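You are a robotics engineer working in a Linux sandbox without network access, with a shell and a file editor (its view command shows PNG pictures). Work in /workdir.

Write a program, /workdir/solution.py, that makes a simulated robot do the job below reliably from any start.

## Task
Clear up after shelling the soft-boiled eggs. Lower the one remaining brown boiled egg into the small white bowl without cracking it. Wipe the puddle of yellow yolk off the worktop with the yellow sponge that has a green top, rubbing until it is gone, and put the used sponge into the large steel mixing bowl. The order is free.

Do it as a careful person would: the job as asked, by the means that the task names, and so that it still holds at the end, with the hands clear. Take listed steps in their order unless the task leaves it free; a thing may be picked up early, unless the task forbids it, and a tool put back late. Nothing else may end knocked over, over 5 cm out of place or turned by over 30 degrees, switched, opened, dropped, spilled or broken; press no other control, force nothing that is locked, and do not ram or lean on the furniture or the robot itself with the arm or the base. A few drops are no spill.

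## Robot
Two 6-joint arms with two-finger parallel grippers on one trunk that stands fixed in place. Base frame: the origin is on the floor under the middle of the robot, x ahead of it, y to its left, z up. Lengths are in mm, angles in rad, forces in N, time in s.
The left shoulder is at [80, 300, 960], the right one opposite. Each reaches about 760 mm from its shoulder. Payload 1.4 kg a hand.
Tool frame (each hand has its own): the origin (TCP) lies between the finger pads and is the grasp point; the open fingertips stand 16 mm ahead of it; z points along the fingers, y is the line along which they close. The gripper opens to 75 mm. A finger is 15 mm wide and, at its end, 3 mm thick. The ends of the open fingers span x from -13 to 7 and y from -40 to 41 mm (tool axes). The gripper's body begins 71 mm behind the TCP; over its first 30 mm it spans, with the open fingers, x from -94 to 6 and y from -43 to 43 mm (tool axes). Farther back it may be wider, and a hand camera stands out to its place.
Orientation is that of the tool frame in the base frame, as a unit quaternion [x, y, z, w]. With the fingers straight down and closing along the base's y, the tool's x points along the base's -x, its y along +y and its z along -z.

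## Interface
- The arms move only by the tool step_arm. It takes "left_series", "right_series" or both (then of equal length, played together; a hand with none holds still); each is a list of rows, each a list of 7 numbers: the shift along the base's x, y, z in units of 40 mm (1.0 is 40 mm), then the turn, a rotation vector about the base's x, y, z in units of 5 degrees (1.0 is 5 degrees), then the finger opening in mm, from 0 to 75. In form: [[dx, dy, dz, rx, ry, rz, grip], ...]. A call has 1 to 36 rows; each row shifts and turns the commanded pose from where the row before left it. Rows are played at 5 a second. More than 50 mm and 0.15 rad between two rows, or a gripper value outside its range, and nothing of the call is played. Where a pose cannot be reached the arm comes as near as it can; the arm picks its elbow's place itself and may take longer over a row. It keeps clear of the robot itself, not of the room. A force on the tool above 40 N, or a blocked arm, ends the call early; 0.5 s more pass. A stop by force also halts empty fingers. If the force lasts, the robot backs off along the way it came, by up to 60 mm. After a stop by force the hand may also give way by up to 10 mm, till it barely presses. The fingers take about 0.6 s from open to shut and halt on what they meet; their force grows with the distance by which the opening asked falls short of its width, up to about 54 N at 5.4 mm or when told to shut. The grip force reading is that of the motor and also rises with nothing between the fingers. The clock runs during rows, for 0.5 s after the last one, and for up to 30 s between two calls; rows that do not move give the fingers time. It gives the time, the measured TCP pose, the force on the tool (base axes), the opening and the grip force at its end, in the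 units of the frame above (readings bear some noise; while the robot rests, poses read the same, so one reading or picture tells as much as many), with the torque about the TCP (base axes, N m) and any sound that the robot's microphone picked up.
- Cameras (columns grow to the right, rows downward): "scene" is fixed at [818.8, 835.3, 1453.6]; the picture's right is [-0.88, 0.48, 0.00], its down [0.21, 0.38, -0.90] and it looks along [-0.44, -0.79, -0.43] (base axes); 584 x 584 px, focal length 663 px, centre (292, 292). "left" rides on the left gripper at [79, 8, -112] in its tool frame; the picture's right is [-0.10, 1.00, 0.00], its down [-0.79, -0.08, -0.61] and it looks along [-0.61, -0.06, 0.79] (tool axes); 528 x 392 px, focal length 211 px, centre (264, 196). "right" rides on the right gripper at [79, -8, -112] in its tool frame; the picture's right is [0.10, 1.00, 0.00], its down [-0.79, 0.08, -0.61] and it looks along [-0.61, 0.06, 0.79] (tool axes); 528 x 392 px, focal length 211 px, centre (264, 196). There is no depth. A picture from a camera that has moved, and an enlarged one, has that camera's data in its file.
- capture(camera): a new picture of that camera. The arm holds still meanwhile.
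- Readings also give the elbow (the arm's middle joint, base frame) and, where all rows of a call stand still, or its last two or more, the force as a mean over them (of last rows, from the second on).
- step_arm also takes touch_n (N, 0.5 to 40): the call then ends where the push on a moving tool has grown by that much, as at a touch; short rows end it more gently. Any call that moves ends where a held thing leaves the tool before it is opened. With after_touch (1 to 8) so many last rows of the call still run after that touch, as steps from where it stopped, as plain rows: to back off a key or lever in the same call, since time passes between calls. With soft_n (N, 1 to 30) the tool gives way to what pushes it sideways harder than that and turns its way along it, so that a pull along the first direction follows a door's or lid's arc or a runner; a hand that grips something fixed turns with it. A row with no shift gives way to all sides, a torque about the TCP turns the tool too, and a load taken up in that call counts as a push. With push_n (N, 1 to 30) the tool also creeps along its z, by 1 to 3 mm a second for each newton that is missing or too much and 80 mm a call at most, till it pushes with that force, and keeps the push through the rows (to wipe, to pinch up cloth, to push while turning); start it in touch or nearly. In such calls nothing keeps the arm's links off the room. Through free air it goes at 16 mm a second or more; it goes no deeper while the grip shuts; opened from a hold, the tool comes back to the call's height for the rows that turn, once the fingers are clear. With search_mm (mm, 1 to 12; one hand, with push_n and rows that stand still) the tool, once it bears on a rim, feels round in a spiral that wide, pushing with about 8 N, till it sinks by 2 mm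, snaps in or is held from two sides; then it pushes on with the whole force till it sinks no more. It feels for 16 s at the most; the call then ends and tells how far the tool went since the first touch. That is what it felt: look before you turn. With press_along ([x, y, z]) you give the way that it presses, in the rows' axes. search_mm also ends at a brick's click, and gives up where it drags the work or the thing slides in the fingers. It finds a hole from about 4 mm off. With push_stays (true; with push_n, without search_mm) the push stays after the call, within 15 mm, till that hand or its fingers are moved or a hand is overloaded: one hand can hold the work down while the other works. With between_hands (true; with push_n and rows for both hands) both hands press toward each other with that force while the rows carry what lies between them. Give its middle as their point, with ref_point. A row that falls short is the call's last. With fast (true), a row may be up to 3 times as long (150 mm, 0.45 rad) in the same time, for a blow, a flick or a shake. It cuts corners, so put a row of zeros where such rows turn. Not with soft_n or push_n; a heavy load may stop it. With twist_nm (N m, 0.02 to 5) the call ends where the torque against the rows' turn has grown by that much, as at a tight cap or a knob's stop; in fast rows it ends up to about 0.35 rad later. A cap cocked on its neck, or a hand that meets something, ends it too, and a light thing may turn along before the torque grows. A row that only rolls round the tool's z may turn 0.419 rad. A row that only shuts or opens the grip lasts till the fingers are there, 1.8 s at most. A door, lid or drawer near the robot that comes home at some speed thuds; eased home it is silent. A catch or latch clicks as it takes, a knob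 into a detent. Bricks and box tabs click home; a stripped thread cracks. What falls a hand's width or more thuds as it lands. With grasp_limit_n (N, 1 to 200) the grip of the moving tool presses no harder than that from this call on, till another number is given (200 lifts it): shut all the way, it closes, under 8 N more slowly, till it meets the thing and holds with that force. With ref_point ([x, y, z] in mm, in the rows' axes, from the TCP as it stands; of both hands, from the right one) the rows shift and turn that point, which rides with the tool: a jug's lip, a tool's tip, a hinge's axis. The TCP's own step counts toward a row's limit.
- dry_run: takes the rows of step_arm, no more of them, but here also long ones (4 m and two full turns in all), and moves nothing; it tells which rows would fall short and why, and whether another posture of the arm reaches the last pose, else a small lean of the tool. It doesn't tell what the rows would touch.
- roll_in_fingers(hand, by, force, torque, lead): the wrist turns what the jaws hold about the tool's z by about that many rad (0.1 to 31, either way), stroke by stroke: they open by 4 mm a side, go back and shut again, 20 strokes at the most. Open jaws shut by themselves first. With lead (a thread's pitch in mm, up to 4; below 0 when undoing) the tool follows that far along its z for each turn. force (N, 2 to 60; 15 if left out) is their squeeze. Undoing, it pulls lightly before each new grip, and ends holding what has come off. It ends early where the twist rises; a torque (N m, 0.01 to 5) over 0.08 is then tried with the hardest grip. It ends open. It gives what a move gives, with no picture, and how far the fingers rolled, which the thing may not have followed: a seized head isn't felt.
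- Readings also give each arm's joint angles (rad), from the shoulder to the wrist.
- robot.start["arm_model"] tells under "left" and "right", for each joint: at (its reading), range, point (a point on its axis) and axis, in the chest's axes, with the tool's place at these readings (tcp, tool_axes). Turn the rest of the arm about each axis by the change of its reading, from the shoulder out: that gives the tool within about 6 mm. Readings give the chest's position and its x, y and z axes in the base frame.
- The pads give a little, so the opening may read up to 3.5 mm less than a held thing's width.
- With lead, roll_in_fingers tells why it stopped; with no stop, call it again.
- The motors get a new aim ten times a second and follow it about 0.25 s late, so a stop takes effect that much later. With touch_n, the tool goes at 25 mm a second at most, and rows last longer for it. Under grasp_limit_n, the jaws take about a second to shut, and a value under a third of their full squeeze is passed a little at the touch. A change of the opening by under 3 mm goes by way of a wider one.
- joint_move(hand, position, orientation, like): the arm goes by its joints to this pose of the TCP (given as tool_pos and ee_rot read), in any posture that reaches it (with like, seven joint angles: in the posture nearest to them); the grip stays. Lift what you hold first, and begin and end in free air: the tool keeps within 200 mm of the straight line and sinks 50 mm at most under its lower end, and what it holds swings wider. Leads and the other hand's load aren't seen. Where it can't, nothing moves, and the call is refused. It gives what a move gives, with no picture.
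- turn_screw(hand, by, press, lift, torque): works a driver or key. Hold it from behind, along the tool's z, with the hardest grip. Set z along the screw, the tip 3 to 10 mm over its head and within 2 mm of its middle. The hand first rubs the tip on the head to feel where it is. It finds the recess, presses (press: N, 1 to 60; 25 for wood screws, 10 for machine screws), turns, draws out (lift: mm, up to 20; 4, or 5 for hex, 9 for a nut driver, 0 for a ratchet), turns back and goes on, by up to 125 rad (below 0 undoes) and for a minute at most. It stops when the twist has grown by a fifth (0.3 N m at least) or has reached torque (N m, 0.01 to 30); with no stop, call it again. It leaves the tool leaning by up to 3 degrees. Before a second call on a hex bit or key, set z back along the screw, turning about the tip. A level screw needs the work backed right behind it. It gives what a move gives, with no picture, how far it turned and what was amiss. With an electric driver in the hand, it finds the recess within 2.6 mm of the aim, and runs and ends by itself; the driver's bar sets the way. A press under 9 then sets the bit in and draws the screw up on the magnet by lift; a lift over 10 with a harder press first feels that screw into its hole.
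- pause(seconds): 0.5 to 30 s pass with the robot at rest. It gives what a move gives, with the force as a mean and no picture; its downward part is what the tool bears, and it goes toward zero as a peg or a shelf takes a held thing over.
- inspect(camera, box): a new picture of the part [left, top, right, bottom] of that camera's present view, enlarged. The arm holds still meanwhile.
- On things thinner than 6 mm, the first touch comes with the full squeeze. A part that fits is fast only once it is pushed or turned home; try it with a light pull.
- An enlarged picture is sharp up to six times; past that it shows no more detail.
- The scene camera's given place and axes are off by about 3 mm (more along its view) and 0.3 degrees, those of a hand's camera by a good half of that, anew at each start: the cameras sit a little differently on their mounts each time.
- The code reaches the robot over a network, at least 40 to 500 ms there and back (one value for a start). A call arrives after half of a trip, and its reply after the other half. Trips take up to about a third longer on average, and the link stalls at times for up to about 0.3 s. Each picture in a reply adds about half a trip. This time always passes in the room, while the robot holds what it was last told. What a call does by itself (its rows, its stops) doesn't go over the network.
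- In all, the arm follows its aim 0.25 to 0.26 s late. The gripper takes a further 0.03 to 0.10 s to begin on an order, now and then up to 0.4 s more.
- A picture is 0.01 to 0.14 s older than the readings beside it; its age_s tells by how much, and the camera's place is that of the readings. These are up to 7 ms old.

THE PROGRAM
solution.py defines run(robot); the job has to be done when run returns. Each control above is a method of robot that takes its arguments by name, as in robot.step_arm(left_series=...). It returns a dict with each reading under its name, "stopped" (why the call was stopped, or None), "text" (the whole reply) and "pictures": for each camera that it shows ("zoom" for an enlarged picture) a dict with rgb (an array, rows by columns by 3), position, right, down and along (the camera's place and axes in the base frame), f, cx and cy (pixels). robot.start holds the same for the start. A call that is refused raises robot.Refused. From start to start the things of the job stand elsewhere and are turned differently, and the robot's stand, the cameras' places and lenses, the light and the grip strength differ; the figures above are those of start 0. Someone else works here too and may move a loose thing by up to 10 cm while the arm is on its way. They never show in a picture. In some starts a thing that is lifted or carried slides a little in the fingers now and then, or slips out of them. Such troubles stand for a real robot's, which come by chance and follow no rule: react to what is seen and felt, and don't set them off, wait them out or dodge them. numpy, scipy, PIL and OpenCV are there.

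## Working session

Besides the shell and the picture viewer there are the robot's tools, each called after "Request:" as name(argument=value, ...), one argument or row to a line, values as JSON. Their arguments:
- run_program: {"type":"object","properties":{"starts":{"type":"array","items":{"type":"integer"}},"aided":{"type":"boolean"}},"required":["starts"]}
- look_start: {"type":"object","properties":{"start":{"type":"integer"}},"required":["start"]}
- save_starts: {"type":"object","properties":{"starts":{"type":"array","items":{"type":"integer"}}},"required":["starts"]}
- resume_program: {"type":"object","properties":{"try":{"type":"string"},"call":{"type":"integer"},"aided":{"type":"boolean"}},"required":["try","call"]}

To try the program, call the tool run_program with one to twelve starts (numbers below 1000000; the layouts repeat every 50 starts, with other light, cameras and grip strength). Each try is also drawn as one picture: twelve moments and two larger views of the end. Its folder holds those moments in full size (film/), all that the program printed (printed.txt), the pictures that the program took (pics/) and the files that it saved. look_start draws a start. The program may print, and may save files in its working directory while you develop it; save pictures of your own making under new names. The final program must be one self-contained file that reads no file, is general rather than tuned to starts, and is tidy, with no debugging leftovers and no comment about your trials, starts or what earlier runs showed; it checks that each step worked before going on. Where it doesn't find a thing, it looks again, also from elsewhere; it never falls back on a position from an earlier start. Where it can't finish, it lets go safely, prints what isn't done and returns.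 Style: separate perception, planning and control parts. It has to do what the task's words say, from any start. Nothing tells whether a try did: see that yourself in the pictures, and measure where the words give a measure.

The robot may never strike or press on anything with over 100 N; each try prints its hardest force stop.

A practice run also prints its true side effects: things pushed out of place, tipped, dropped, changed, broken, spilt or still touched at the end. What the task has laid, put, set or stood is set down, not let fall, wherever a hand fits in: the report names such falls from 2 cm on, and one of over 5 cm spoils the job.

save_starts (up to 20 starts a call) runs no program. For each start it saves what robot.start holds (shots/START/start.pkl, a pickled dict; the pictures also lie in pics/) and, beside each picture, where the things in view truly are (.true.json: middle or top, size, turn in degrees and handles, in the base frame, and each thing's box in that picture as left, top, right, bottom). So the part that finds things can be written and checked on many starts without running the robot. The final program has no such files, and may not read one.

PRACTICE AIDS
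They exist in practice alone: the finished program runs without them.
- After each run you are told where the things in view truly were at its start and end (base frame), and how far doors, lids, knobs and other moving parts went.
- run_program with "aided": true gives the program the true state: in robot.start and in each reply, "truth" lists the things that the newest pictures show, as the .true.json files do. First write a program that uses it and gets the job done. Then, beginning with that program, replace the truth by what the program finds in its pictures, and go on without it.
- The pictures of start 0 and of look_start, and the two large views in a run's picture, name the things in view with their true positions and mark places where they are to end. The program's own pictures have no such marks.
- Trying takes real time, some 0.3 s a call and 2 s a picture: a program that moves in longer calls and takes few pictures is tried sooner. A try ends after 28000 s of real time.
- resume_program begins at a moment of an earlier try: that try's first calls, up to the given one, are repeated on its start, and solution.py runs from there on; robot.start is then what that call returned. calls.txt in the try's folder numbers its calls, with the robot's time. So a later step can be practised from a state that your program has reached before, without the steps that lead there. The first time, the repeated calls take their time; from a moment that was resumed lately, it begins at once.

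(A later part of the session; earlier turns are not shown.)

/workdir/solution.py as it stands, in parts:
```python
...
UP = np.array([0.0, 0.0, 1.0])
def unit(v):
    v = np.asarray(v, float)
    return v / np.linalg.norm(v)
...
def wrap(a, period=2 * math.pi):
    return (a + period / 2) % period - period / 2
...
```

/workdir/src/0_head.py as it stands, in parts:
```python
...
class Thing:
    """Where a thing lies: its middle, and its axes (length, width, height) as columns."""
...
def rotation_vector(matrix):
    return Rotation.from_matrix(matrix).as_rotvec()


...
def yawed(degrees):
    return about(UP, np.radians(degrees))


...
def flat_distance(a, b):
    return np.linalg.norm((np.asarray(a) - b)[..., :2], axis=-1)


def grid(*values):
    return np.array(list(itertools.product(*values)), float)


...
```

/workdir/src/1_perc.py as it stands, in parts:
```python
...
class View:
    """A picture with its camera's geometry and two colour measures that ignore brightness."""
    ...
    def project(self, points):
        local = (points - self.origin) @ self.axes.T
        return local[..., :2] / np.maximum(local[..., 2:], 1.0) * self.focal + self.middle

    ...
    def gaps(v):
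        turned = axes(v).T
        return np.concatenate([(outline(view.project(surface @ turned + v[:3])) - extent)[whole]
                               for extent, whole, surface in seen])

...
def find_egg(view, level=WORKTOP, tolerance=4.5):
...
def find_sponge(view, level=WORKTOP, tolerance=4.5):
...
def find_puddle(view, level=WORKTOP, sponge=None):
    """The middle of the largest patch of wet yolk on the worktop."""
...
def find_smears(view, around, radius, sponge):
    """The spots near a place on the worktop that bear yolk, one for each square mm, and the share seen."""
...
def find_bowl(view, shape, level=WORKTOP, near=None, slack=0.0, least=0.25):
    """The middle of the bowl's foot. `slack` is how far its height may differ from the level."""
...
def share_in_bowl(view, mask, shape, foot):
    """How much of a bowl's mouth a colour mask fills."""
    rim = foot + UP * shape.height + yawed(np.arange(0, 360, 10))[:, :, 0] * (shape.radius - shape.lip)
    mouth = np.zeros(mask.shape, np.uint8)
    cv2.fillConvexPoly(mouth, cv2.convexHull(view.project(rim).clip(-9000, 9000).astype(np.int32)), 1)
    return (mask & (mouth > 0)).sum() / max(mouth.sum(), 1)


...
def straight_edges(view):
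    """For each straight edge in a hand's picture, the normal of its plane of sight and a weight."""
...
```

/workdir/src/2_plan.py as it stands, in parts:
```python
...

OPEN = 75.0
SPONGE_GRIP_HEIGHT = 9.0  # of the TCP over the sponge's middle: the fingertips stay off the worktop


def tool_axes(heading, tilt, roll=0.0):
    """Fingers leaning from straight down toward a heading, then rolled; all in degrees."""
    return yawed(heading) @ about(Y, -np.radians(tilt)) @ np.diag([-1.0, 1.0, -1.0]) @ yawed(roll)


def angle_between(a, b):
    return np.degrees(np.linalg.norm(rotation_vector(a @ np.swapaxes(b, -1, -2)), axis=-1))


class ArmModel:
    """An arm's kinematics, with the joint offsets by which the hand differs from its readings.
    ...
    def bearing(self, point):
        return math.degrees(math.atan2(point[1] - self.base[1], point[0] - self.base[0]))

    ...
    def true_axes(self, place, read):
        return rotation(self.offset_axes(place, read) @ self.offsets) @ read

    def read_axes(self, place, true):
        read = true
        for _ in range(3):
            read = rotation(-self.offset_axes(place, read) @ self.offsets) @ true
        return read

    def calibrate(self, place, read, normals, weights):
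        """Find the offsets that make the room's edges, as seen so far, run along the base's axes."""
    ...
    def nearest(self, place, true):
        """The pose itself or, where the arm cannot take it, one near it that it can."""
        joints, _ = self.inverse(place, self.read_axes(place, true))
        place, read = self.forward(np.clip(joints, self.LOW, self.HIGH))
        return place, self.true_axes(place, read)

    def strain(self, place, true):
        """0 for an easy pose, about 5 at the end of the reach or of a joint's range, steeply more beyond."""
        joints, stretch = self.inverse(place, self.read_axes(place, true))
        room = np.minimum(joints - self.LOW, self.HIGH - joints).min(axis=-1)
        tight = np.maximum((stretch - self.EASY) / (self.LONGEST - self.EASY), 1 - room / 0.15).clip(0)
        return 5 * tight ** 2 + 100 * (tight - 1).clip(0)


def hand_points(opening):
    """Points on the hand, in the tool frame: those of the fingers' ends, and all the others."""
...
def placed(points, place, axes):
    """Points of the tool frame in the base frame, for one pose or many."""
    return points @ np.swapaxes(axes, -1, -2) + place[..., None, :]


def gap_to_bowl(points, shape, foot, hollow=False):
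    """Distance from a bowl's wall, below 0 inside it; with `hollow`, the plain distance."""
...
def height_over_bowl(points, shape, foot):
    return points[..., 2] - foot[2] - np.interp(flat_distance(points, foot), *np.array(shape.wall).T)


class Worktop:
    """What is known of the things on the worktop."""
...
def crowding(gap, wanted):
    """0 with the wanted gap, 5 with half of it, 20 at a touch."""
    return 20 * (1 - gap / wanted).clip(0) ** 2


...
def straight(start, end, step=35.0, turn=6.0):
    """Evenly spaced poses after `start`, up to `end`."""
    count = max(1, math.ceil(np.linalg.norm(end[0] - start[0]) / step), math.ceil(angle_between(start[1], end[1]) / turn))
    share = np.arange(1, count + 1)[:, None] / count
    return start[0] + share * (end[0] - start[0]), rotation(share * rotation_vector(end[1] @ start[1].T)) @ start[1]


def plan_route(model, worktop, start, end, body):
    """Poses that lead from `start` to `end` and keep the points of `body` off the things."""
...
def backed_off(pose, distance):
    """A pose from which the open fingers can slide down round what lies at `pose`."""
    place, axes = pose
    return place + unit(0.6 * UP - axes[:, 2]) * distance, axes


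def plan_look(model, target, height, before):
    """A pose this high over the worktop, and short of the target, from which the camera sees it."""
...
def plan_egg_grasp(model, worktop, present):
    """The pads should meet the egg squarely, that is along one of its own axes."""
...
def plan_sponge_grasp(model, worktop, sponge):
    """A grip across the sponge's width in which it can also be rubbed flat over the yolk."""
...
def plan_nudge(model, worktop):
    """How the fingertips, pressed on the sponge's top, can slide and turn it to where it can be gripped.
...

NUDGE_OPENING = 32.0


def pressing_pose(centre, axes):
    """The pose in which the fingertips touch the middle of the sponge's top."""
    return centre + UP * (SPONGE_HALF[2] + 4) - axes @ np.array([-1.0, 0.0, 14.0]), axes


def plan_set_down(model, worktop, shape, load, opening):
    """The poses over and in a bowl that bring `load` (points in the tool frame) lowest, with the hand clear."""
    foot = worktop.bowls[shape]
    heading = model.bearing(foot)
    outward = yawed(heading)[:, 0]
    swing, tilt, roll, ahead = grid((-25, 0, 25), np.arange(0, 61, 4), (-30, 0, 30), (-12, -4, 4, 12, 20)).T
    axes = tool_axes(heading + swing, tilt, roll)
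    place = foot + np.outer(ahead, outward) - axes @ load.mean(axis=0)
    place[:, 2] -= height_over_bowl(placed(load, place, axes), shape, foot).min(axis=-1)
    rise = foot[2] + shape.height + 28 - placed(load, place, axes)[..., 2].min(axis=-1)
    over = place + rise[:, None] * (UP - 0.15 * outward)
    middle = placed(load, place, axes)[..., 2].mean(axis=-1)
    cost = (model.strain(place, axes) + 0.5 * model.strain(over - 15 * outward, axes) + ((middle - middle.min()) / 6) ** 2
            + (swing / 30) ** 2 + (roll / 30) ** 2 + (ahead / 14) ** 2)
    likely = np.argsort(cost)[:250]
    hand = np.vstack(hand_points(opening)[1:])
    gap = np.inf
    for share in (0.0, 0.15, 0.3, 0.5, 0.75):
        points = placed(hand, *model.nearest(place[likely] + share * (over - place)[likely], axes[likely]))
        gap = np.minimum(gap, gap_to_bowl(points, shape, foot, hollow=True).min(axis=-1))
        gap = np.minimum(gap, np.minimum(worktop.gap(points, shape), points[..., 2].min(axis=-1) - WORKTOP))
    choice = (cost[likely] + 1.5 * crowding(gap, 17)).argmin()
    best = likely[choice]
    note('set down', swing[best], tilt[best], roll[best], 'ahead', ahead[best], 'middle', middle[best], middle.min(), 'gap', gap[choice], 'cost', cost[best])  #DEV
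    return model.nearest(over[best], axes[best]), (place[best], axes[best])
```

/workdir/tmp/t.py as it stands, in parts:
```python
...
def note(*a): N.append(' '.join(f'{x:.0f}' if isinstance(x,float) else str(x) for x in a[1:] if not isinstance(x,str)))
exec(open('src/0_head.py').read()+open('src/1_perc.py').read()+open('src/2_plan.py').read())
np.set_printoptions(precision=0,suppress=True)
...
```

```bash
cd /workdir; python3 - <<'E'
s=open('src/2_plan.py').read()
a=s.index("def plan_set_down")
s=s[:a]+'''def plan_set_down(model, worktop, shape, load, opening):
    """How to bring `load` (points in the tool frame) lowest into a bowl with the hand clear of the rim.

    Gives the pose over the bowl, the pose in it, and the few mm that may be left under the load there.
    """
    foot = worktop.bowls[shape]
    heading = model.bearing(foot)
    outward = yawed(heading)[:, 0]
    swing, tilt, ahead, spare = grid((-24, 0, 24), np.arange(0, 61, 3), np.arange(-24, 25, 6), (0, 4, 8)).T
    axes = tool_axes(heading + swing, tilt)
    place = foot + np.outer(ahead, outward) - axes @ load.mean(axis=0)
    place[:, 2] += spare - height_over_bowl(placed(load, place, axes), shape, foot).min(axis=-1)
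    heights = placed(load, place, axes)[..., 2]
    over = place + np.outer(foot[2] + shape.height + 28 - heights.min(axis=-1), UP - 0.1 * outward)
    middle = heights.mean(axis=-1)
    cost = (model.strain(place, axes) + 0.2 * model.strain(over - 15 * outward, axes)
            + ((middle - middle.min()) / 7) ** 2 + spare / 3 + (swing / 20) ** 2 + (ahead / 16) ** 2)
    likely = np.argsort(cost)[:400]
    hand = hand_points(opening)[1]
    gap = np.inf
    for share in (0.0, 0.15, 0.3, 0.5, 0.75):
        points = placed(hand, *model.nearest(place[likely] + share * (over - place)[likely], axes[likely]))
        gap = np.minimum(gap, gap_to_bowl(points, shape, foot, hollow=True).min(axis=-1))
        gap = np.minimum(gap, np.minimum(worktop.gap(points, shape), points[..., 2].min(axis=-1) - WORKTOP))
    choice = (cost[likely] + 1.5 * crowding(gap, 17)).argmin()
    best = likely[choice]
    note('set down', swing[best], tilt[best], 'spare', spare[best], 'ahead', ahead[best], 'middle', middle[best], middle.min(), 'gap', gap[choice], 'cost', cost[best])  #DEV
    return model.nearest(over[best], axes[best]), (place[best], axes[best]), spare[best]


'''
s=s.replace('''NUDGE_OPENING = 32.0


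''','').replace("OPEN = 75.0\n","OPEN = 75.0\nNUDGE_OPENING = 32.0\n")
open('src/2_plan.py','w').write(s)
E
cat > src/3_ctl.py <<'E'
# ======================================================================================
# Control
# ======================================================================================

EGG_SQUEEZE, SPONGE_SQUEEZE = 7.0, 9.0  # N
ATTEMPTS = 7


class Setback(Exception):
    """A step did not work out; the part of the job that it belongs to is begun again."""


class Arm:
    """Moves one arm and takes its pictures. All poses are corrected by the arm's calibration."""

    def __init__(self, robot, side):
        self.robot, self.side = robot, side
        joints = np.array(robot.start["arm_model"][side]["point"]) + robot.start["chest position"]
        self.model = ArmModel(np.array([*joints[0, :2], joints[1, 2]]))
        self.grip = OPEN
        self.squeeze = 200.0
        self.held = None  # the thing in the fingers, in the tool frame
        self.load = np.zeros((0, 3))  # its surface
        self.level = WORKTOP  # the worktop's height by this arm's readings
        self._take_readings(robot.start)
        self.aim = (self.place, self.read_axes)
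        self.model.calibrate(self.place, self.read_axes, *straight_edges(View(robot.start["pictures"][side])))

    @property
    def pose(self):
        return self.place, self.model.true_axes(self.place, self.read_axes)

    @property
    def aimed_pose(self):
        return self.aim[0], self.model.true_axes(*self.aim)

    @property
    def lag(self):
        """How far the aim lies beyond the hand."""
        return self.aim[0] - self.place

    def _take_readings(self, reply):
        self.place = np.array(reply[f"{self.side}_tool_pos"], float)
        self.read_axes = Rotation.from_quat(reply[f"{self.side}_ee_rot"]).as_matrix()
        self.width = reply[f"{self.side}_width"]

    def _play(self, rows):
        for first in range(0, len(rows), 36):
            try:
                reply = self.robot.step_arm(**{f"{self.side}_series": rows[first:first + 36]},
                                            grasp_limit_n=self.squeeze)
            except self.robot.Refused as refusal:
                self.aim = (self.place, self.read_axes)
                raise Setback(f"a move was refused ({refusal})") from refusal
            self._take_readings(reply)
            trace(self, reply, len(rows))  #DEV
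            if reply["stopped"]:
                self.aim = (self.place, self.read_axes)
                raise Setback(reply["stopped"])
        if self.held is not None and self.width < 15:
            raise Setback("the fingers have lost what they held")

    def follow(self, poses, speed=150.0):
        """Aim along straight lines through these poses, at this speed in mm/s."""
        rows = []
        for pose in poses:
            if np.linalg.norm(pose[0] - self.aim[0]) < 0.3 and angle_between(pose[1], self.aimed_pose[1]) < 0.3:
                continue
            places, axes = self.model.nearest(*straight(self.aimed_pose, pose, speed / 5, min(6.0, speed / 10)))
            for place, read in zip(places, self.model.read_axes(places, axes)):
                shift, turn = place - self.aim[0], np.degrees(rotation_vector(read @ self.aim[1].T))
                parts = math.ceil(max(np.linalg.norm(shift) / 45, np.linalg.norm(turn) / 8, 1))
                rows += [[*map(float, shift / 40 / parts), *map(float, turn / 5 / parts), self.grip]] * parts
                self.aim = (place, read)
        self._play(rows)

    def reach(self, pose, speed=50.0):
        """Bring the hand itself, not just its aim, to a nearby pose."""
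        self.follow([(pose[0] + self.lag.clip(-16, 16), pose[1])], speed)

    def settle(self, pose, sideways=1.5, otherwise=4.0):
        """Correct what the soft joints leave over, most finely along the line of closing."""
        for _ in range(3):
            miss = pose[0] - self.place
            across = (miss @ pose[1][:, 1]) * pose[1][:, 1]
            if np.linalg.norm(miss - across) > otherwise:
                self.shift(across + 0.7 * (miss - across).clip(-12, 12), speed=30)
            elif np.linalg.norm(across) > sideways:
                self.shift(across, speed=30)
            else:
                return

    def shift(self, by, speed=80.0):
        self.follow([(self.aim[0] + by, self.aimed_pose[1])], speed)

    def travel(self, worktop, pose, speed=150.0):
        body = np.vstack([*hand_points(max(self.grip, self.width)), self.load])[::3]
        self.follow(plan_route(self.model, worktop, self.aimed_pose, (pose[0] + UP * 3, pose[1]), body), speed)

    def wait(self, seconds):
        self._play([[0.0] * 6 + [self.grip]] * math.ceil(seconds * 5))

    def open(self, opening=OPEN):
        self.held, self.load, self.grip = None, np.zeros((0, 3)), float(min(opening, OPEN))
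        self.wait(0.4)

    def close(self, squeeze):
        """Shut the fingers with a limited force, and wait till they have come to rest."""
        self.grip, self.squeeze = 0.0, squeeze
        for _ in range(6):
            before = self.width
            try:
                self.wait(0.4)
            except Setback:
                continue
            if abs(before - self.width) < 1:
                return

    def hold(self, thing, surface):
        """Note a thing as gripped: the fingers have drawn it to their middle."""
        place, axes = self.pose
        self.held = Thing((thing.centre - place) @ axes * (1, 0, 1), axes.T @ thing.axes)
        self.load = surface @ self.held.axes.T + self.held.centre

    def carried(self):
        """The held thing in the base frame."""
        place, axes = self.pose
        return Thing(place + axes @ self.held.centre, axes @ self.held.axes)

    def look(self):
        view = View(self.robot.capture(camera=self.side)["pictures"][self.side])
        if view.origin[2] > WORKTOP + 110:
            self.model.calibrate(self.place, self.read_axes, *straight_edges(view))
        view.turn(self.pose[1] @ self.read_axes.T, self.place)
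        keep(self, view)  #DEV
        return view


class Job:
    """What both parts of the job need: finding things, coming near them and setting them down."""

    def __init__(self, robot, arm, worktop):
        self.robot, self.arm, self.worktop = robot, arm, worktop

    def scene(self):
        return View(self.robot.capture(camera="scene")["pictures"]["scene"])

    def note_bowls(self, view):
        for shape in (WHITE_BOWL, STEEL_BOWL):
            foot = find_bowl(view, shape, least=0.34)
            known = self.worktop.bowls.get(shape)
            if foot is not None and (known is None or flat_distance(foot, known) > 30):
                self.worktop.bowls[shape] = foot
                compare(shape.name, 'scene', foot)  #DEV

    def look_round(self, first=None):
        """Pictures of the worktop by the hand's camera, from one place after another."""
        model = self.arm.model
        side = math.copysign(1, model.base[1])
        spots = [np.array([x, side * y, WORKTOP]) for x, y in ((500, 150), (660, 120), (560, 420), (400, 60), (400, 380))]
        for spot in spots if first is None else [first] + spots:
            self.arm.travel(self.worktop, plan_look(model, spot, height=190, before=110))
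            yield self.arm.look()

    def locate(self, name, finder):
        """Find a thing with the scene camera, or else with the hand's."""
        view = self.scene()
        self.note_bowls(view)
        found = finder(view)
        views = self.look_round()
        while found is None:
            view = next(views, None)
            if view is None:
                raise Setback(f"the {name} is nowhere to be seen")
            found = finder(view)
        compare(name, 'locate', found)  #DEV
        return found

    def park(self):
        base = self.arm.model.base
        heading = math.copysign(15, base[1])
        place = np.array([*base[:2], WORKTOP + 160]) + yawed(heading)[:, 0] * 225
        self.arm.travel(self.worktop, (place, tool_axes(heading, 15)), speed=190)

    def hover(self, name, finder, plan, gaps):
        """Come nearer in stages, looking anew at each, till the open fingers are just short of a thing."""
        arm, stage = self.arm, 0
        goal = plan()
        for _ in range(len(gaps) + 6):
            pose = backed_off(goal, gaps[stage])
            if stage == 0:
                arm.travel(self.worktop, arm.model.nearest(*pose))
            else:
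                arm.reach(pose, speed=70)
            seen = finder(arm.look(), arm.level)
            if seen is None:
                raise Setback(f"the {name} is no longer in view")
            compare(name, f'stage {stage}', seen)  #DEV
            moved = flat_distance(seen.centre, getattr(self.worktop, name).centre)
            setattr(self.worktop, name, seen)
            before, goal = goal, plan()
            turned = angle_between(before[1], goal[1])
            if moved > (40 if stage == 0 else 14) or turned > (30 if stage == 0 else 14):
                stage = 0
            elif stage < len(gaps) - 1:
                stage += 1
            else:
                return goal
        raise Setback(f"the {name} does not keep still")

    def descend_round(self, goal, gap):
        self.arm.reach(backed_off(goal, gap))
        self.arm.settle(backed_off(goal, gap), otherwise=7.0)
        self.arm.reach(backed_off(goal, 2), speed=45)
        self.arm.settle(goal, sideways=3.0)

    def sight_bowl(self, shape):
        """Hold the load short of the bowl and find the bowl from there."""
        arm, bowls = self.arm, self.worktop.bowls
        for _ in range(4):
            if shape not in bowls:
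                bowls[shape] = self.locate(shape.name, lambda view: find_bowl(view, shape, least=0.33))
            arm.travel(self.worktop, plan_look(arm.model, bowls[shape], shape.height + 75, before=75), speed=120)
            foot = find_bowl(arm.look(), shape, arm.level, near=bowls[shape], slack=8)
            if foot is None:
                bowls[shape] = self.locate(shape.name, lambda view: find_bowl(view, shape, least=0.3))
                continue
            compare(shape.name, 'hand', foot)  #DEV
            moved, bowls[shape] = flat_distance(foot, bowls[shape]), foot
            if moved < 40:
                return
        raise Setback(f"the {shape.name} could not be made out")

    def set_down(self, shape, opening):
        """Lower the held thing into a bowl till it rests there, let go, and draw the hand out."""
        arm = self.arm
        for _ in range(3):
            self.sight_bowl(shape)
            over, inside, spare = plan_set_down(arm.model, self.worktop, shape, arm.load, opening)
            arm.reach(over, speed=90)
            foot = find_bowl(arm.look(), shape, arm.level, near=self.worktop.bowls[shape], slack=8)
            compare(shape.name, 'over', foot)  #DEV
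            if foot is not None and flat_distance(foot, self.worktop.bowls[shape]) < 15:
                break
        way_out = unit(over[0] - inside[0])
        arm.reach((inside[0] + way_out * 45, inside[1]), speed=60)
        arm.reach((inside[0] + way_out * 14, inside[1]), speed=45)
        arm.reach((inside[0] - UP * (0 if spare else 4), inside[1]), speed=25)
        for _ in range(0 if spare else 2):
            if arm.place[2] > inside[0][2] - 2:
                break
            inside = (arm.place, inside[1])
            arm.shift(-5 * UP, speed=20)
        arm.open(opening)
        arm.follow([(over[0] + UP * 8, over[1])], speed=70)

    def lies_in(self, shape, colour):
        """Whether a thing of this colour is to be seen in the bowl."""
        foot = self.worktop.bowls[shape]
        self.arm.travel(self.worktop, plan_look(self.arm.model, foot, shape.height + 110, before=45))
        view = self.arm.look()
        share = share_in_bowl(view, colour(view), shape, foot)
        note('share in', shape.name, share)  #DEV
        return share > 0.015

    def recover(self):
        """After a setback: keep what is still held, else open; and rise clear."""
        arm = self.arm
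        try:
            if arm.held is not None:
                arm.close(arm.squeeze)
            if arm.held is None or arm.width < 15:
                arm.open()
            arm.follow([(np.array([*arm.place[:2], max(arm.place[2], WORKTOP + 135)]), arm.pose[1])], speed=80)
        except Setback as setback:
            print(f"While backing off: {setback}")

    def carry_out(self):
        for _ in range(ATTEMPTS):
            try:
                self.attempt()
                break
            except Setback as setback:
                print(f"Trying again: {setback}")
                self.recover()
        self.park()


class EggJob(Job):
    """Lowers the egg into the white bowl."""
    done = False

    def attempt(self):
        if self.arm.held is None:
            self.pick_up()
        self.set_down(WHITE_BOWL, opening=self.arm.width + 9)
        if not self.lies_in(WHITE_BOWL, egg_colour):
            raise Setback("the egg is not to be seen in the bowl")
        self.done = True

    def plan_grasp(self):
        goal, cost = plan_egg_grasp(self.arm.model, self.worktop, self.arm.pose[1])
        if cost > 45:
            raise Setback("the egg lies where the fingers cannot get round it")
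        return goal

    def pick_up(self):
        arm, worktop = self.arm, self.worktop
        worktop.egg = self.locate("egg", find_egg)
        goal = self.hover("egg", find_egg, self.plan_grasp, gaps=(125, 55))
        self.descend_round(goal, 42)
        egg = find_egg(arm.look(), arm.level)
        compare('egg', 'between', egg)  #DEV
        if egg is None or np.any(np.abs((egg.centre - arm.place) @ arm.pose[1] - (-3, 0, 0)) > (7, 9, 10)):
            raise Setback("the egg is not between the fingers")
        note('egg in tool', (egg.centre - arm.place) @ arm.pose[1])  #DEV
        arm.close(EGG_SQUEEZE)
        if not 36 < arm.width < 62:
            raise Setback("the fingers did not close on the egg")
        arm.hold(egg, EGG_SURFACE[::5])
        worktop.egg = None
        arm.follow([backed_off(arm.aimed_pose, 45)], speed=50)


class SpongeJob(Job):
    """Wipes up the yolk and puts the sponge into the steel bowl."""
    wiped = False
    done = False

    def attempt(self):
        if self.arm.held is None:
            self.pick_up()
        if not self.wiped:
            self.wipe()
        self.set_down(STEEL_BOWL, opening=72)
        if not self.lies_in(STEEL_BOWL, green_colour):
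            raise Setback("the sponge is not to be seen in the bowl")
        self.done = True

    def find_yolk(self):
        worktop = self.worktop
        guess = find_puddle(self.scene(), sponge=worktop.sponge)
        for view in self.look_round(worktop.sponge.centre if guess is None else guess):
            worktop.yolk = find_puddle(view, sponge=find_sponge(view))
            note('yolk', guess, worktop.yolk)  #DEV
            if worktop.yolk is not None:
                return
        raise Setback("the yolk is nowhere to be seen")

    def plan_grasp(self):
        return plan_sponge_grasp(self.arm.model, self.worktop, self.worktop.sponge)

    def sight_sponge(self):
        arm, worktop = self.arm, self.worktop
        for _ in range(4):
            arm.travel(worktop, plan_look(arm.model, worktop.sponge.centre, height=125, before=55))
            seen = find_sponge(arm.look(), arm.level)
            if seen is None:
                break
            compare('sponge', 'sight', seen)  #DEV
            moved, worktop.sponge = flat_distance(seen.centre, worktop.sponge.centre), seen
            if moved < 40:
                return
        raise Setback("the sponge is no longer in view")

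    def nudge(self):
        """Press the fingertips on the sponge, and slide and turn it."""
        arm, sponge = self.arm, self.worktop.sponge
        opening, axes, shift, turn = plan_nudge(arm.model, self.worktop)
        arm.open(opening)
        touch = pressing_pose(sponge.centre, axes)
        arm.travel(self.worktop, arm.model.nearest(touch[0] + UP * 55, axes))
        arm.reach((touch[0] + UP * 18, axes))
        lag = arm.lag - UP * 15
        arm.follow([(touch[0] + lag, axes)], speed=35)
        shift = shift + unit(shift) * 10
        poses = [pressing_pose(sponge.centre + lag + share * shift, yawed(share * turn) @ axes)
                 for share in np.linspace(0.25, 1, 4)]
        arm.follow(poses, speed=40)
        arm.shift(-arm.lag * (0.7, 0.7, 0))
        arm.shift(UP * 65)
        arm.open()

    def pick_up(self):
        arm, worktop = self.arm, self.worktop
        worktop.sponge = self.locate("sponge", find_sponge)
        if worktop.yolk is None:
            self.find_yolk()
        for bearable in (4, 7, 10, 14, 20):
            self.sight_sponge()
            note('sponge grasp cost', self.plan_grasp()[1])  #DEV
            if self.plan_grasp()[1] < bearable:
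                break
            self.nudge()
        else:
            raise Setback("the sponge lies where the fingers cannot get round it")

        def plan():
            goal, cost = self.plan_grasp()
            if cost > bearable + 10:
                raise Setback("the sponge now lies awkwardly")
            return goal

        goal = self.hover("sponge", find_sponge, plan, gaps=(85, 48))
        self.descend_round(goal, 40)
        arm.look()  #DEV
        arm.close(SPONGE_SQUEEZE)
        arm.look()  #DEV
        if not 30 < arm.width < 60:
            raise Setback("the fingers did not close on the sponge")
        arm.hold(worktop.sponge, SPONGE_SURFACE)
        arm.level = np.clip(worktop.sponge.centre[2] - SPONGE_HALF[2], WORKTOP - 8, WORKTOP + 8)
        worktop.sponge = None
        arm.follow([backed_off(arm.aimed_pose, 50)], speed=60)

    def flat_pose(self, spot, height):
        """The pose that holds the sponge flat, this high over a spot of the worktop."""
        arm = self.arm
        forward = math.copysign(1, arm.held.axes[2, 0])
        axes = yawed(arm.model.bearing(self.worktop.yolk) + 90 * (1 - forward)) @ arm.held.axes.T
        return np.array([*spot[:2], arm.level + SPONGE_HALF[2] + height]) - axes @ arm.held.centre, axes

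    def inspect_worktop(self):
        arm, yolk = self.arm, self.worktop.yolk
        arm.travel(self.worktop, plan_look(arm.model, yolk, height=175, before=55), speed=120)
        spots, share = find_smears(arm.look(), np.array([*yolk[:2], arm.level]), 95, arm.carried())
        note('smears', len(spots), 'seen', share, *((spots.min(0) - yolk, spots.max(0) - yolk) if len(spots) else ()))  #DEV
        return spots

    def rub(self, spot):
        arm = self.arm
        arm.travel(self.worktop, self.flat_pose(spot, 45), speed=120)
        arm.reach(self.flat_pose(spot, 16))
        arm.settle(self.flat_pose(spot, 16), otherwise=6)
        place, axes = self.flat_pose(spot, -10)
        place = place + arm.lag
        arm.follow([(place, axes)], speed=25)
        arm.wait(2.0)
        angles = np.arange(0, 4 * 360, 30)
        radii = np.interp(angles, (0, 720, 1260, 1410), (10, 32, 32, 5))
        arm.follow([(place + offset, axes) for offset in yawed(angles)[:, :, 0] * radii[:, None]], speed=90)
        arm.follow([(place + UP * 50, axes)], speed=70)

    def wipe(self):
        for _ in range(6):
            spots = self.inspect_worktop()
            if len(spots) < 5:
                break
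            middle, _ = cv2.minEnclosingCircle(spots[:, :2].astype(np.float32))
            self.rub(np.array(middle))
        self.wiped = True


def run(robot):
    robot = Recorder(robot)  #DEV
    worktop = Worktop()
    egg_job = EggJob(robot, Arm(robot, "left"), worktop)
    sponge_job = SpongeJob(robot, Arm(robot, "right"), worktop)
    view = View(robot.start["pictures"]["scene"])
    egg_job.note_bowls(view)
    worktop.egg, worktop.sponge = find_egg(view), find_sponge(view)
    for job in (egg_job, sponge_job):
        job.arm.shift(-X * np.clip(job.arm.place[0] - 275, 0, 70), speed=150)
        job.park()
    egg_job.carry_out()
    sponge_job.carry_out()
    note('RESULT', egg_job.done, sponge_job.wiped, sponge_job.done)  #DEV
    finale(robot, worktop)  #DEV
E
cat > src/9_dev.py <<'E'


# ---- development only
import pickle, sys
np.set_printoptions(precision=1, suppress=True, linewidth=200)
TRUTH, KEPT, LOGF = {}, [], []
NAMES = {'egg': 'boiled egg', 'white bowl': 'cereal bowl', 'steel bowl': 'steel mixing bowl', 'sponge': 'sponge'}
_print = print
def note(*a):
    if not LOGF: LOGF.append(open('log.txt', 'w'))
    _print(*[f'{x:.2f}' if isinstance(x, float) else x for x in a], file=LOGF[0], flush=True)
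    if a[0] == 'RESULT': _print(*a)
def print(*a):
    note('!!', *a); _print(*a)
class Recorder:
    def __init__(self, robot):
        self.r, self.start, self.Refused = robot, robot.start, robot.Refused
        self.eat(robot.start)
    def eat(self, reply):
        for t in reply.pop('truth', []):
            old = TRUTH.get(t['name'])
            TRUTH[t['name']] = t
            if old and 'bowl' in t['name'] and np.linalg.norm(np.subtract(old['centre'], t['centre'])) > 1.5: note('MOVED', t['name'], old['centre'], t['centre'])
        return reply
    def __getattr__(self, n):
        return lambda **k: self.eat(getattr(self.r, n)(**k))
def tyaw(t):
    if 'corners' not in t: return t['yaw']
    c = np.array(t['corners']); a, b = c[0]-c[1], c[2]-c[1]
    d = a if np.linalg.norm(a[:2]) > np.linalg.norm(b[:2]) else b
    return wrap(math.degrees(math.atan2(d[1], d[0])), 180)
def trace(arm, r, n):
    t = TRUTH.get('boiled egg' if arm.side == 'left' else 'sponge')
    extra = {k: v for k, v in r.items() if isinstance(v, str) and k not in ('text', 'stopped')}
    p, A = arm.pose
    tt = f"| {np.array(t['centre']).astype(int)} y{tyaw(t):.0f} {t.get('top_z','')} tool {np.round((t['centre'] - p) @ A).astype(int)}" if t else ''
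    f = sys._getframe(2); names = []
    while f and len(names) < 3: names.append(f.f_code.co_name); f = f.f_back
    note(f"{r['clock']:.0f} {arm.side[0]} {'<'.join(x for x in names if x != 'follow')} {n}", p, f"h{math.degrees(math.atan2(-A[0,1],A[1,1])):.0f} t{math.degrees(math.acos(-A[2,2])):.0f}", 'lag', np.round(arm.lag).astype(int), f"F{np.linalg.norm(r[arm.side+'_force']):.0f} w{arm.width} {r[arm.side+'_finger_force']}", tt, extra or '')
def compare(name, tag, found):
    t = TRUTH.get(NAMES[name])
    if found is None: return note('  see', name, tag, None)
    if isinstance(found, Thing):
        note('  see', name, tag, found.centre, round(found.yaw), *(('err', found.centre - t['centre'], round(wrap(found.yaw - tyaw(t), 180))) if t else ()))
    else:
        note('  see', name, tag, found, *(('err', (found - t['centre'])[:2]) if t else ()))
def keep(arm, view):
    f = sys._getframe(2)
    KEPT.append(dict(rgb=view.rgb, position=view.origin, right=view.axes[0], down=view.axes[1], along=view.axes[2], f=view.focal, cx=view.middle[0]+.5, cy=view.middle[1]+.5,
                     side=arm.side, pose=arm.pose, read=arm.read_axes, level=arm.level, width=arm.width, held=arm.held and (arm.held.centre, arm.held.axes), truth=dict(TRUTH), tag=f.f_code.co_name))
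    pickle.dump(KEPT[-1], open(f'view{len(KEPT)-1:02d}.pkl', 'wb'))
    note('  view', len(KEPT) - 1, f.f_code.co_name, 'offsets', np.degrees(arm.model.offsets))
def finale(robot, worktop):
    if worktop.yolk is not None:
        u, v = np.clip(View(robot.start['pictures']['scene']).project(worktop.yolk), 90, 584 - 90)
        robot.inspect(camera='scene', box=[int(u - 90), int(v - 90), int(u + 90), int(v + 90)])
E
cat > build.sh <<'E'
#!/bin/bash
cd /workdir
if [ "$1" = final ]; then cat src/[0-3]*.py | grep -v '#DEV' > solution.py; else cat src/[0-9]*.py > solution.py; fi
python3 -m py_compile solution.py && wc -l solution.py
E
chmod +x build.sh; ./build.sh
```

```text
1279 solution.py
```

Request:
run_program(
  starts=[1],
  aided=true,
)

```text
start 1: the program ran to its end; ended at 153 s after 82 calls; force stops 0; side effects: boiled egg broken; picture: runs/006_start1/film.png
truly, at the start (base frame, mm): boiled egg middle [560.0, 187.0, 920.0], turned -70.0 degrees; cereal bowl middle [609.0, 382.0, 934.0], turned 4.0 degrees; sponge middle [608.0, -102.0, 916.0]; steel mixing bowl middle [560.0, -372.0, 950.0], turned -60.0 degrees; back left burner knob middle [769.0, 147.0, 916.0], turned to 0.0 degrees (shut 0.0, open 150.0); front left burner knob middle [769.0, 81.0, 916.0], turned to 0.0 degrees (shut 0.0, open 150.0); top narrow unit drawer middle [790.0, 475.0, 778.0], slid to 0.0 (shut 0.0, open 660.0)
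truly, at the end (base frame, mm): cereal bowl middle [609.0, 383.0, 934.0], turned 4.0 degrees; sponge middle [556.0, -371.0, 924.0]; steel mixing bowl middle [560.0, -372.0, 950.0], turned -60.0 degrees
truly, parts that move: back left burner knob turns from 0 (shut) to 150 (open) degrees: 0 at the start, 0 to 0 on the way, 0 at the end; front left burner knob turns from 0 (shut) to 150 (open) degrees: 0 at the start, 0 to 0 on the way, 0 at the end; top narrow unit drawer slides from 0 (shut) to 660 (open) mm: 0 at the start, 0 to 0 on the way, 0 at the end; middle burner knob turns from 0 (shut) to 150 (open) degrees: 0 at the start, 0 to 0 on the way, 0 at the end; front right burner knob turns from 0 (shut) to 150 (open) degrees: 0 at the start, 0 to 0 on the way, 0 at the end; back right burner knob turns from 0 (shut) to 150 (open) degrees: 0 at the start, 0 to 0 on the way, 0 at the end; top wide unit pan drawer slides from 0 (shut) to 660 (open) mm: 0 at the start, 0 to 0 on the way, 0 at the end; second narrow unit drawer slides from 0 (shut) to 660 (open) mm: 0 at the start, 0 to 0 on the way, 0 at the end
RESULT True True True
```

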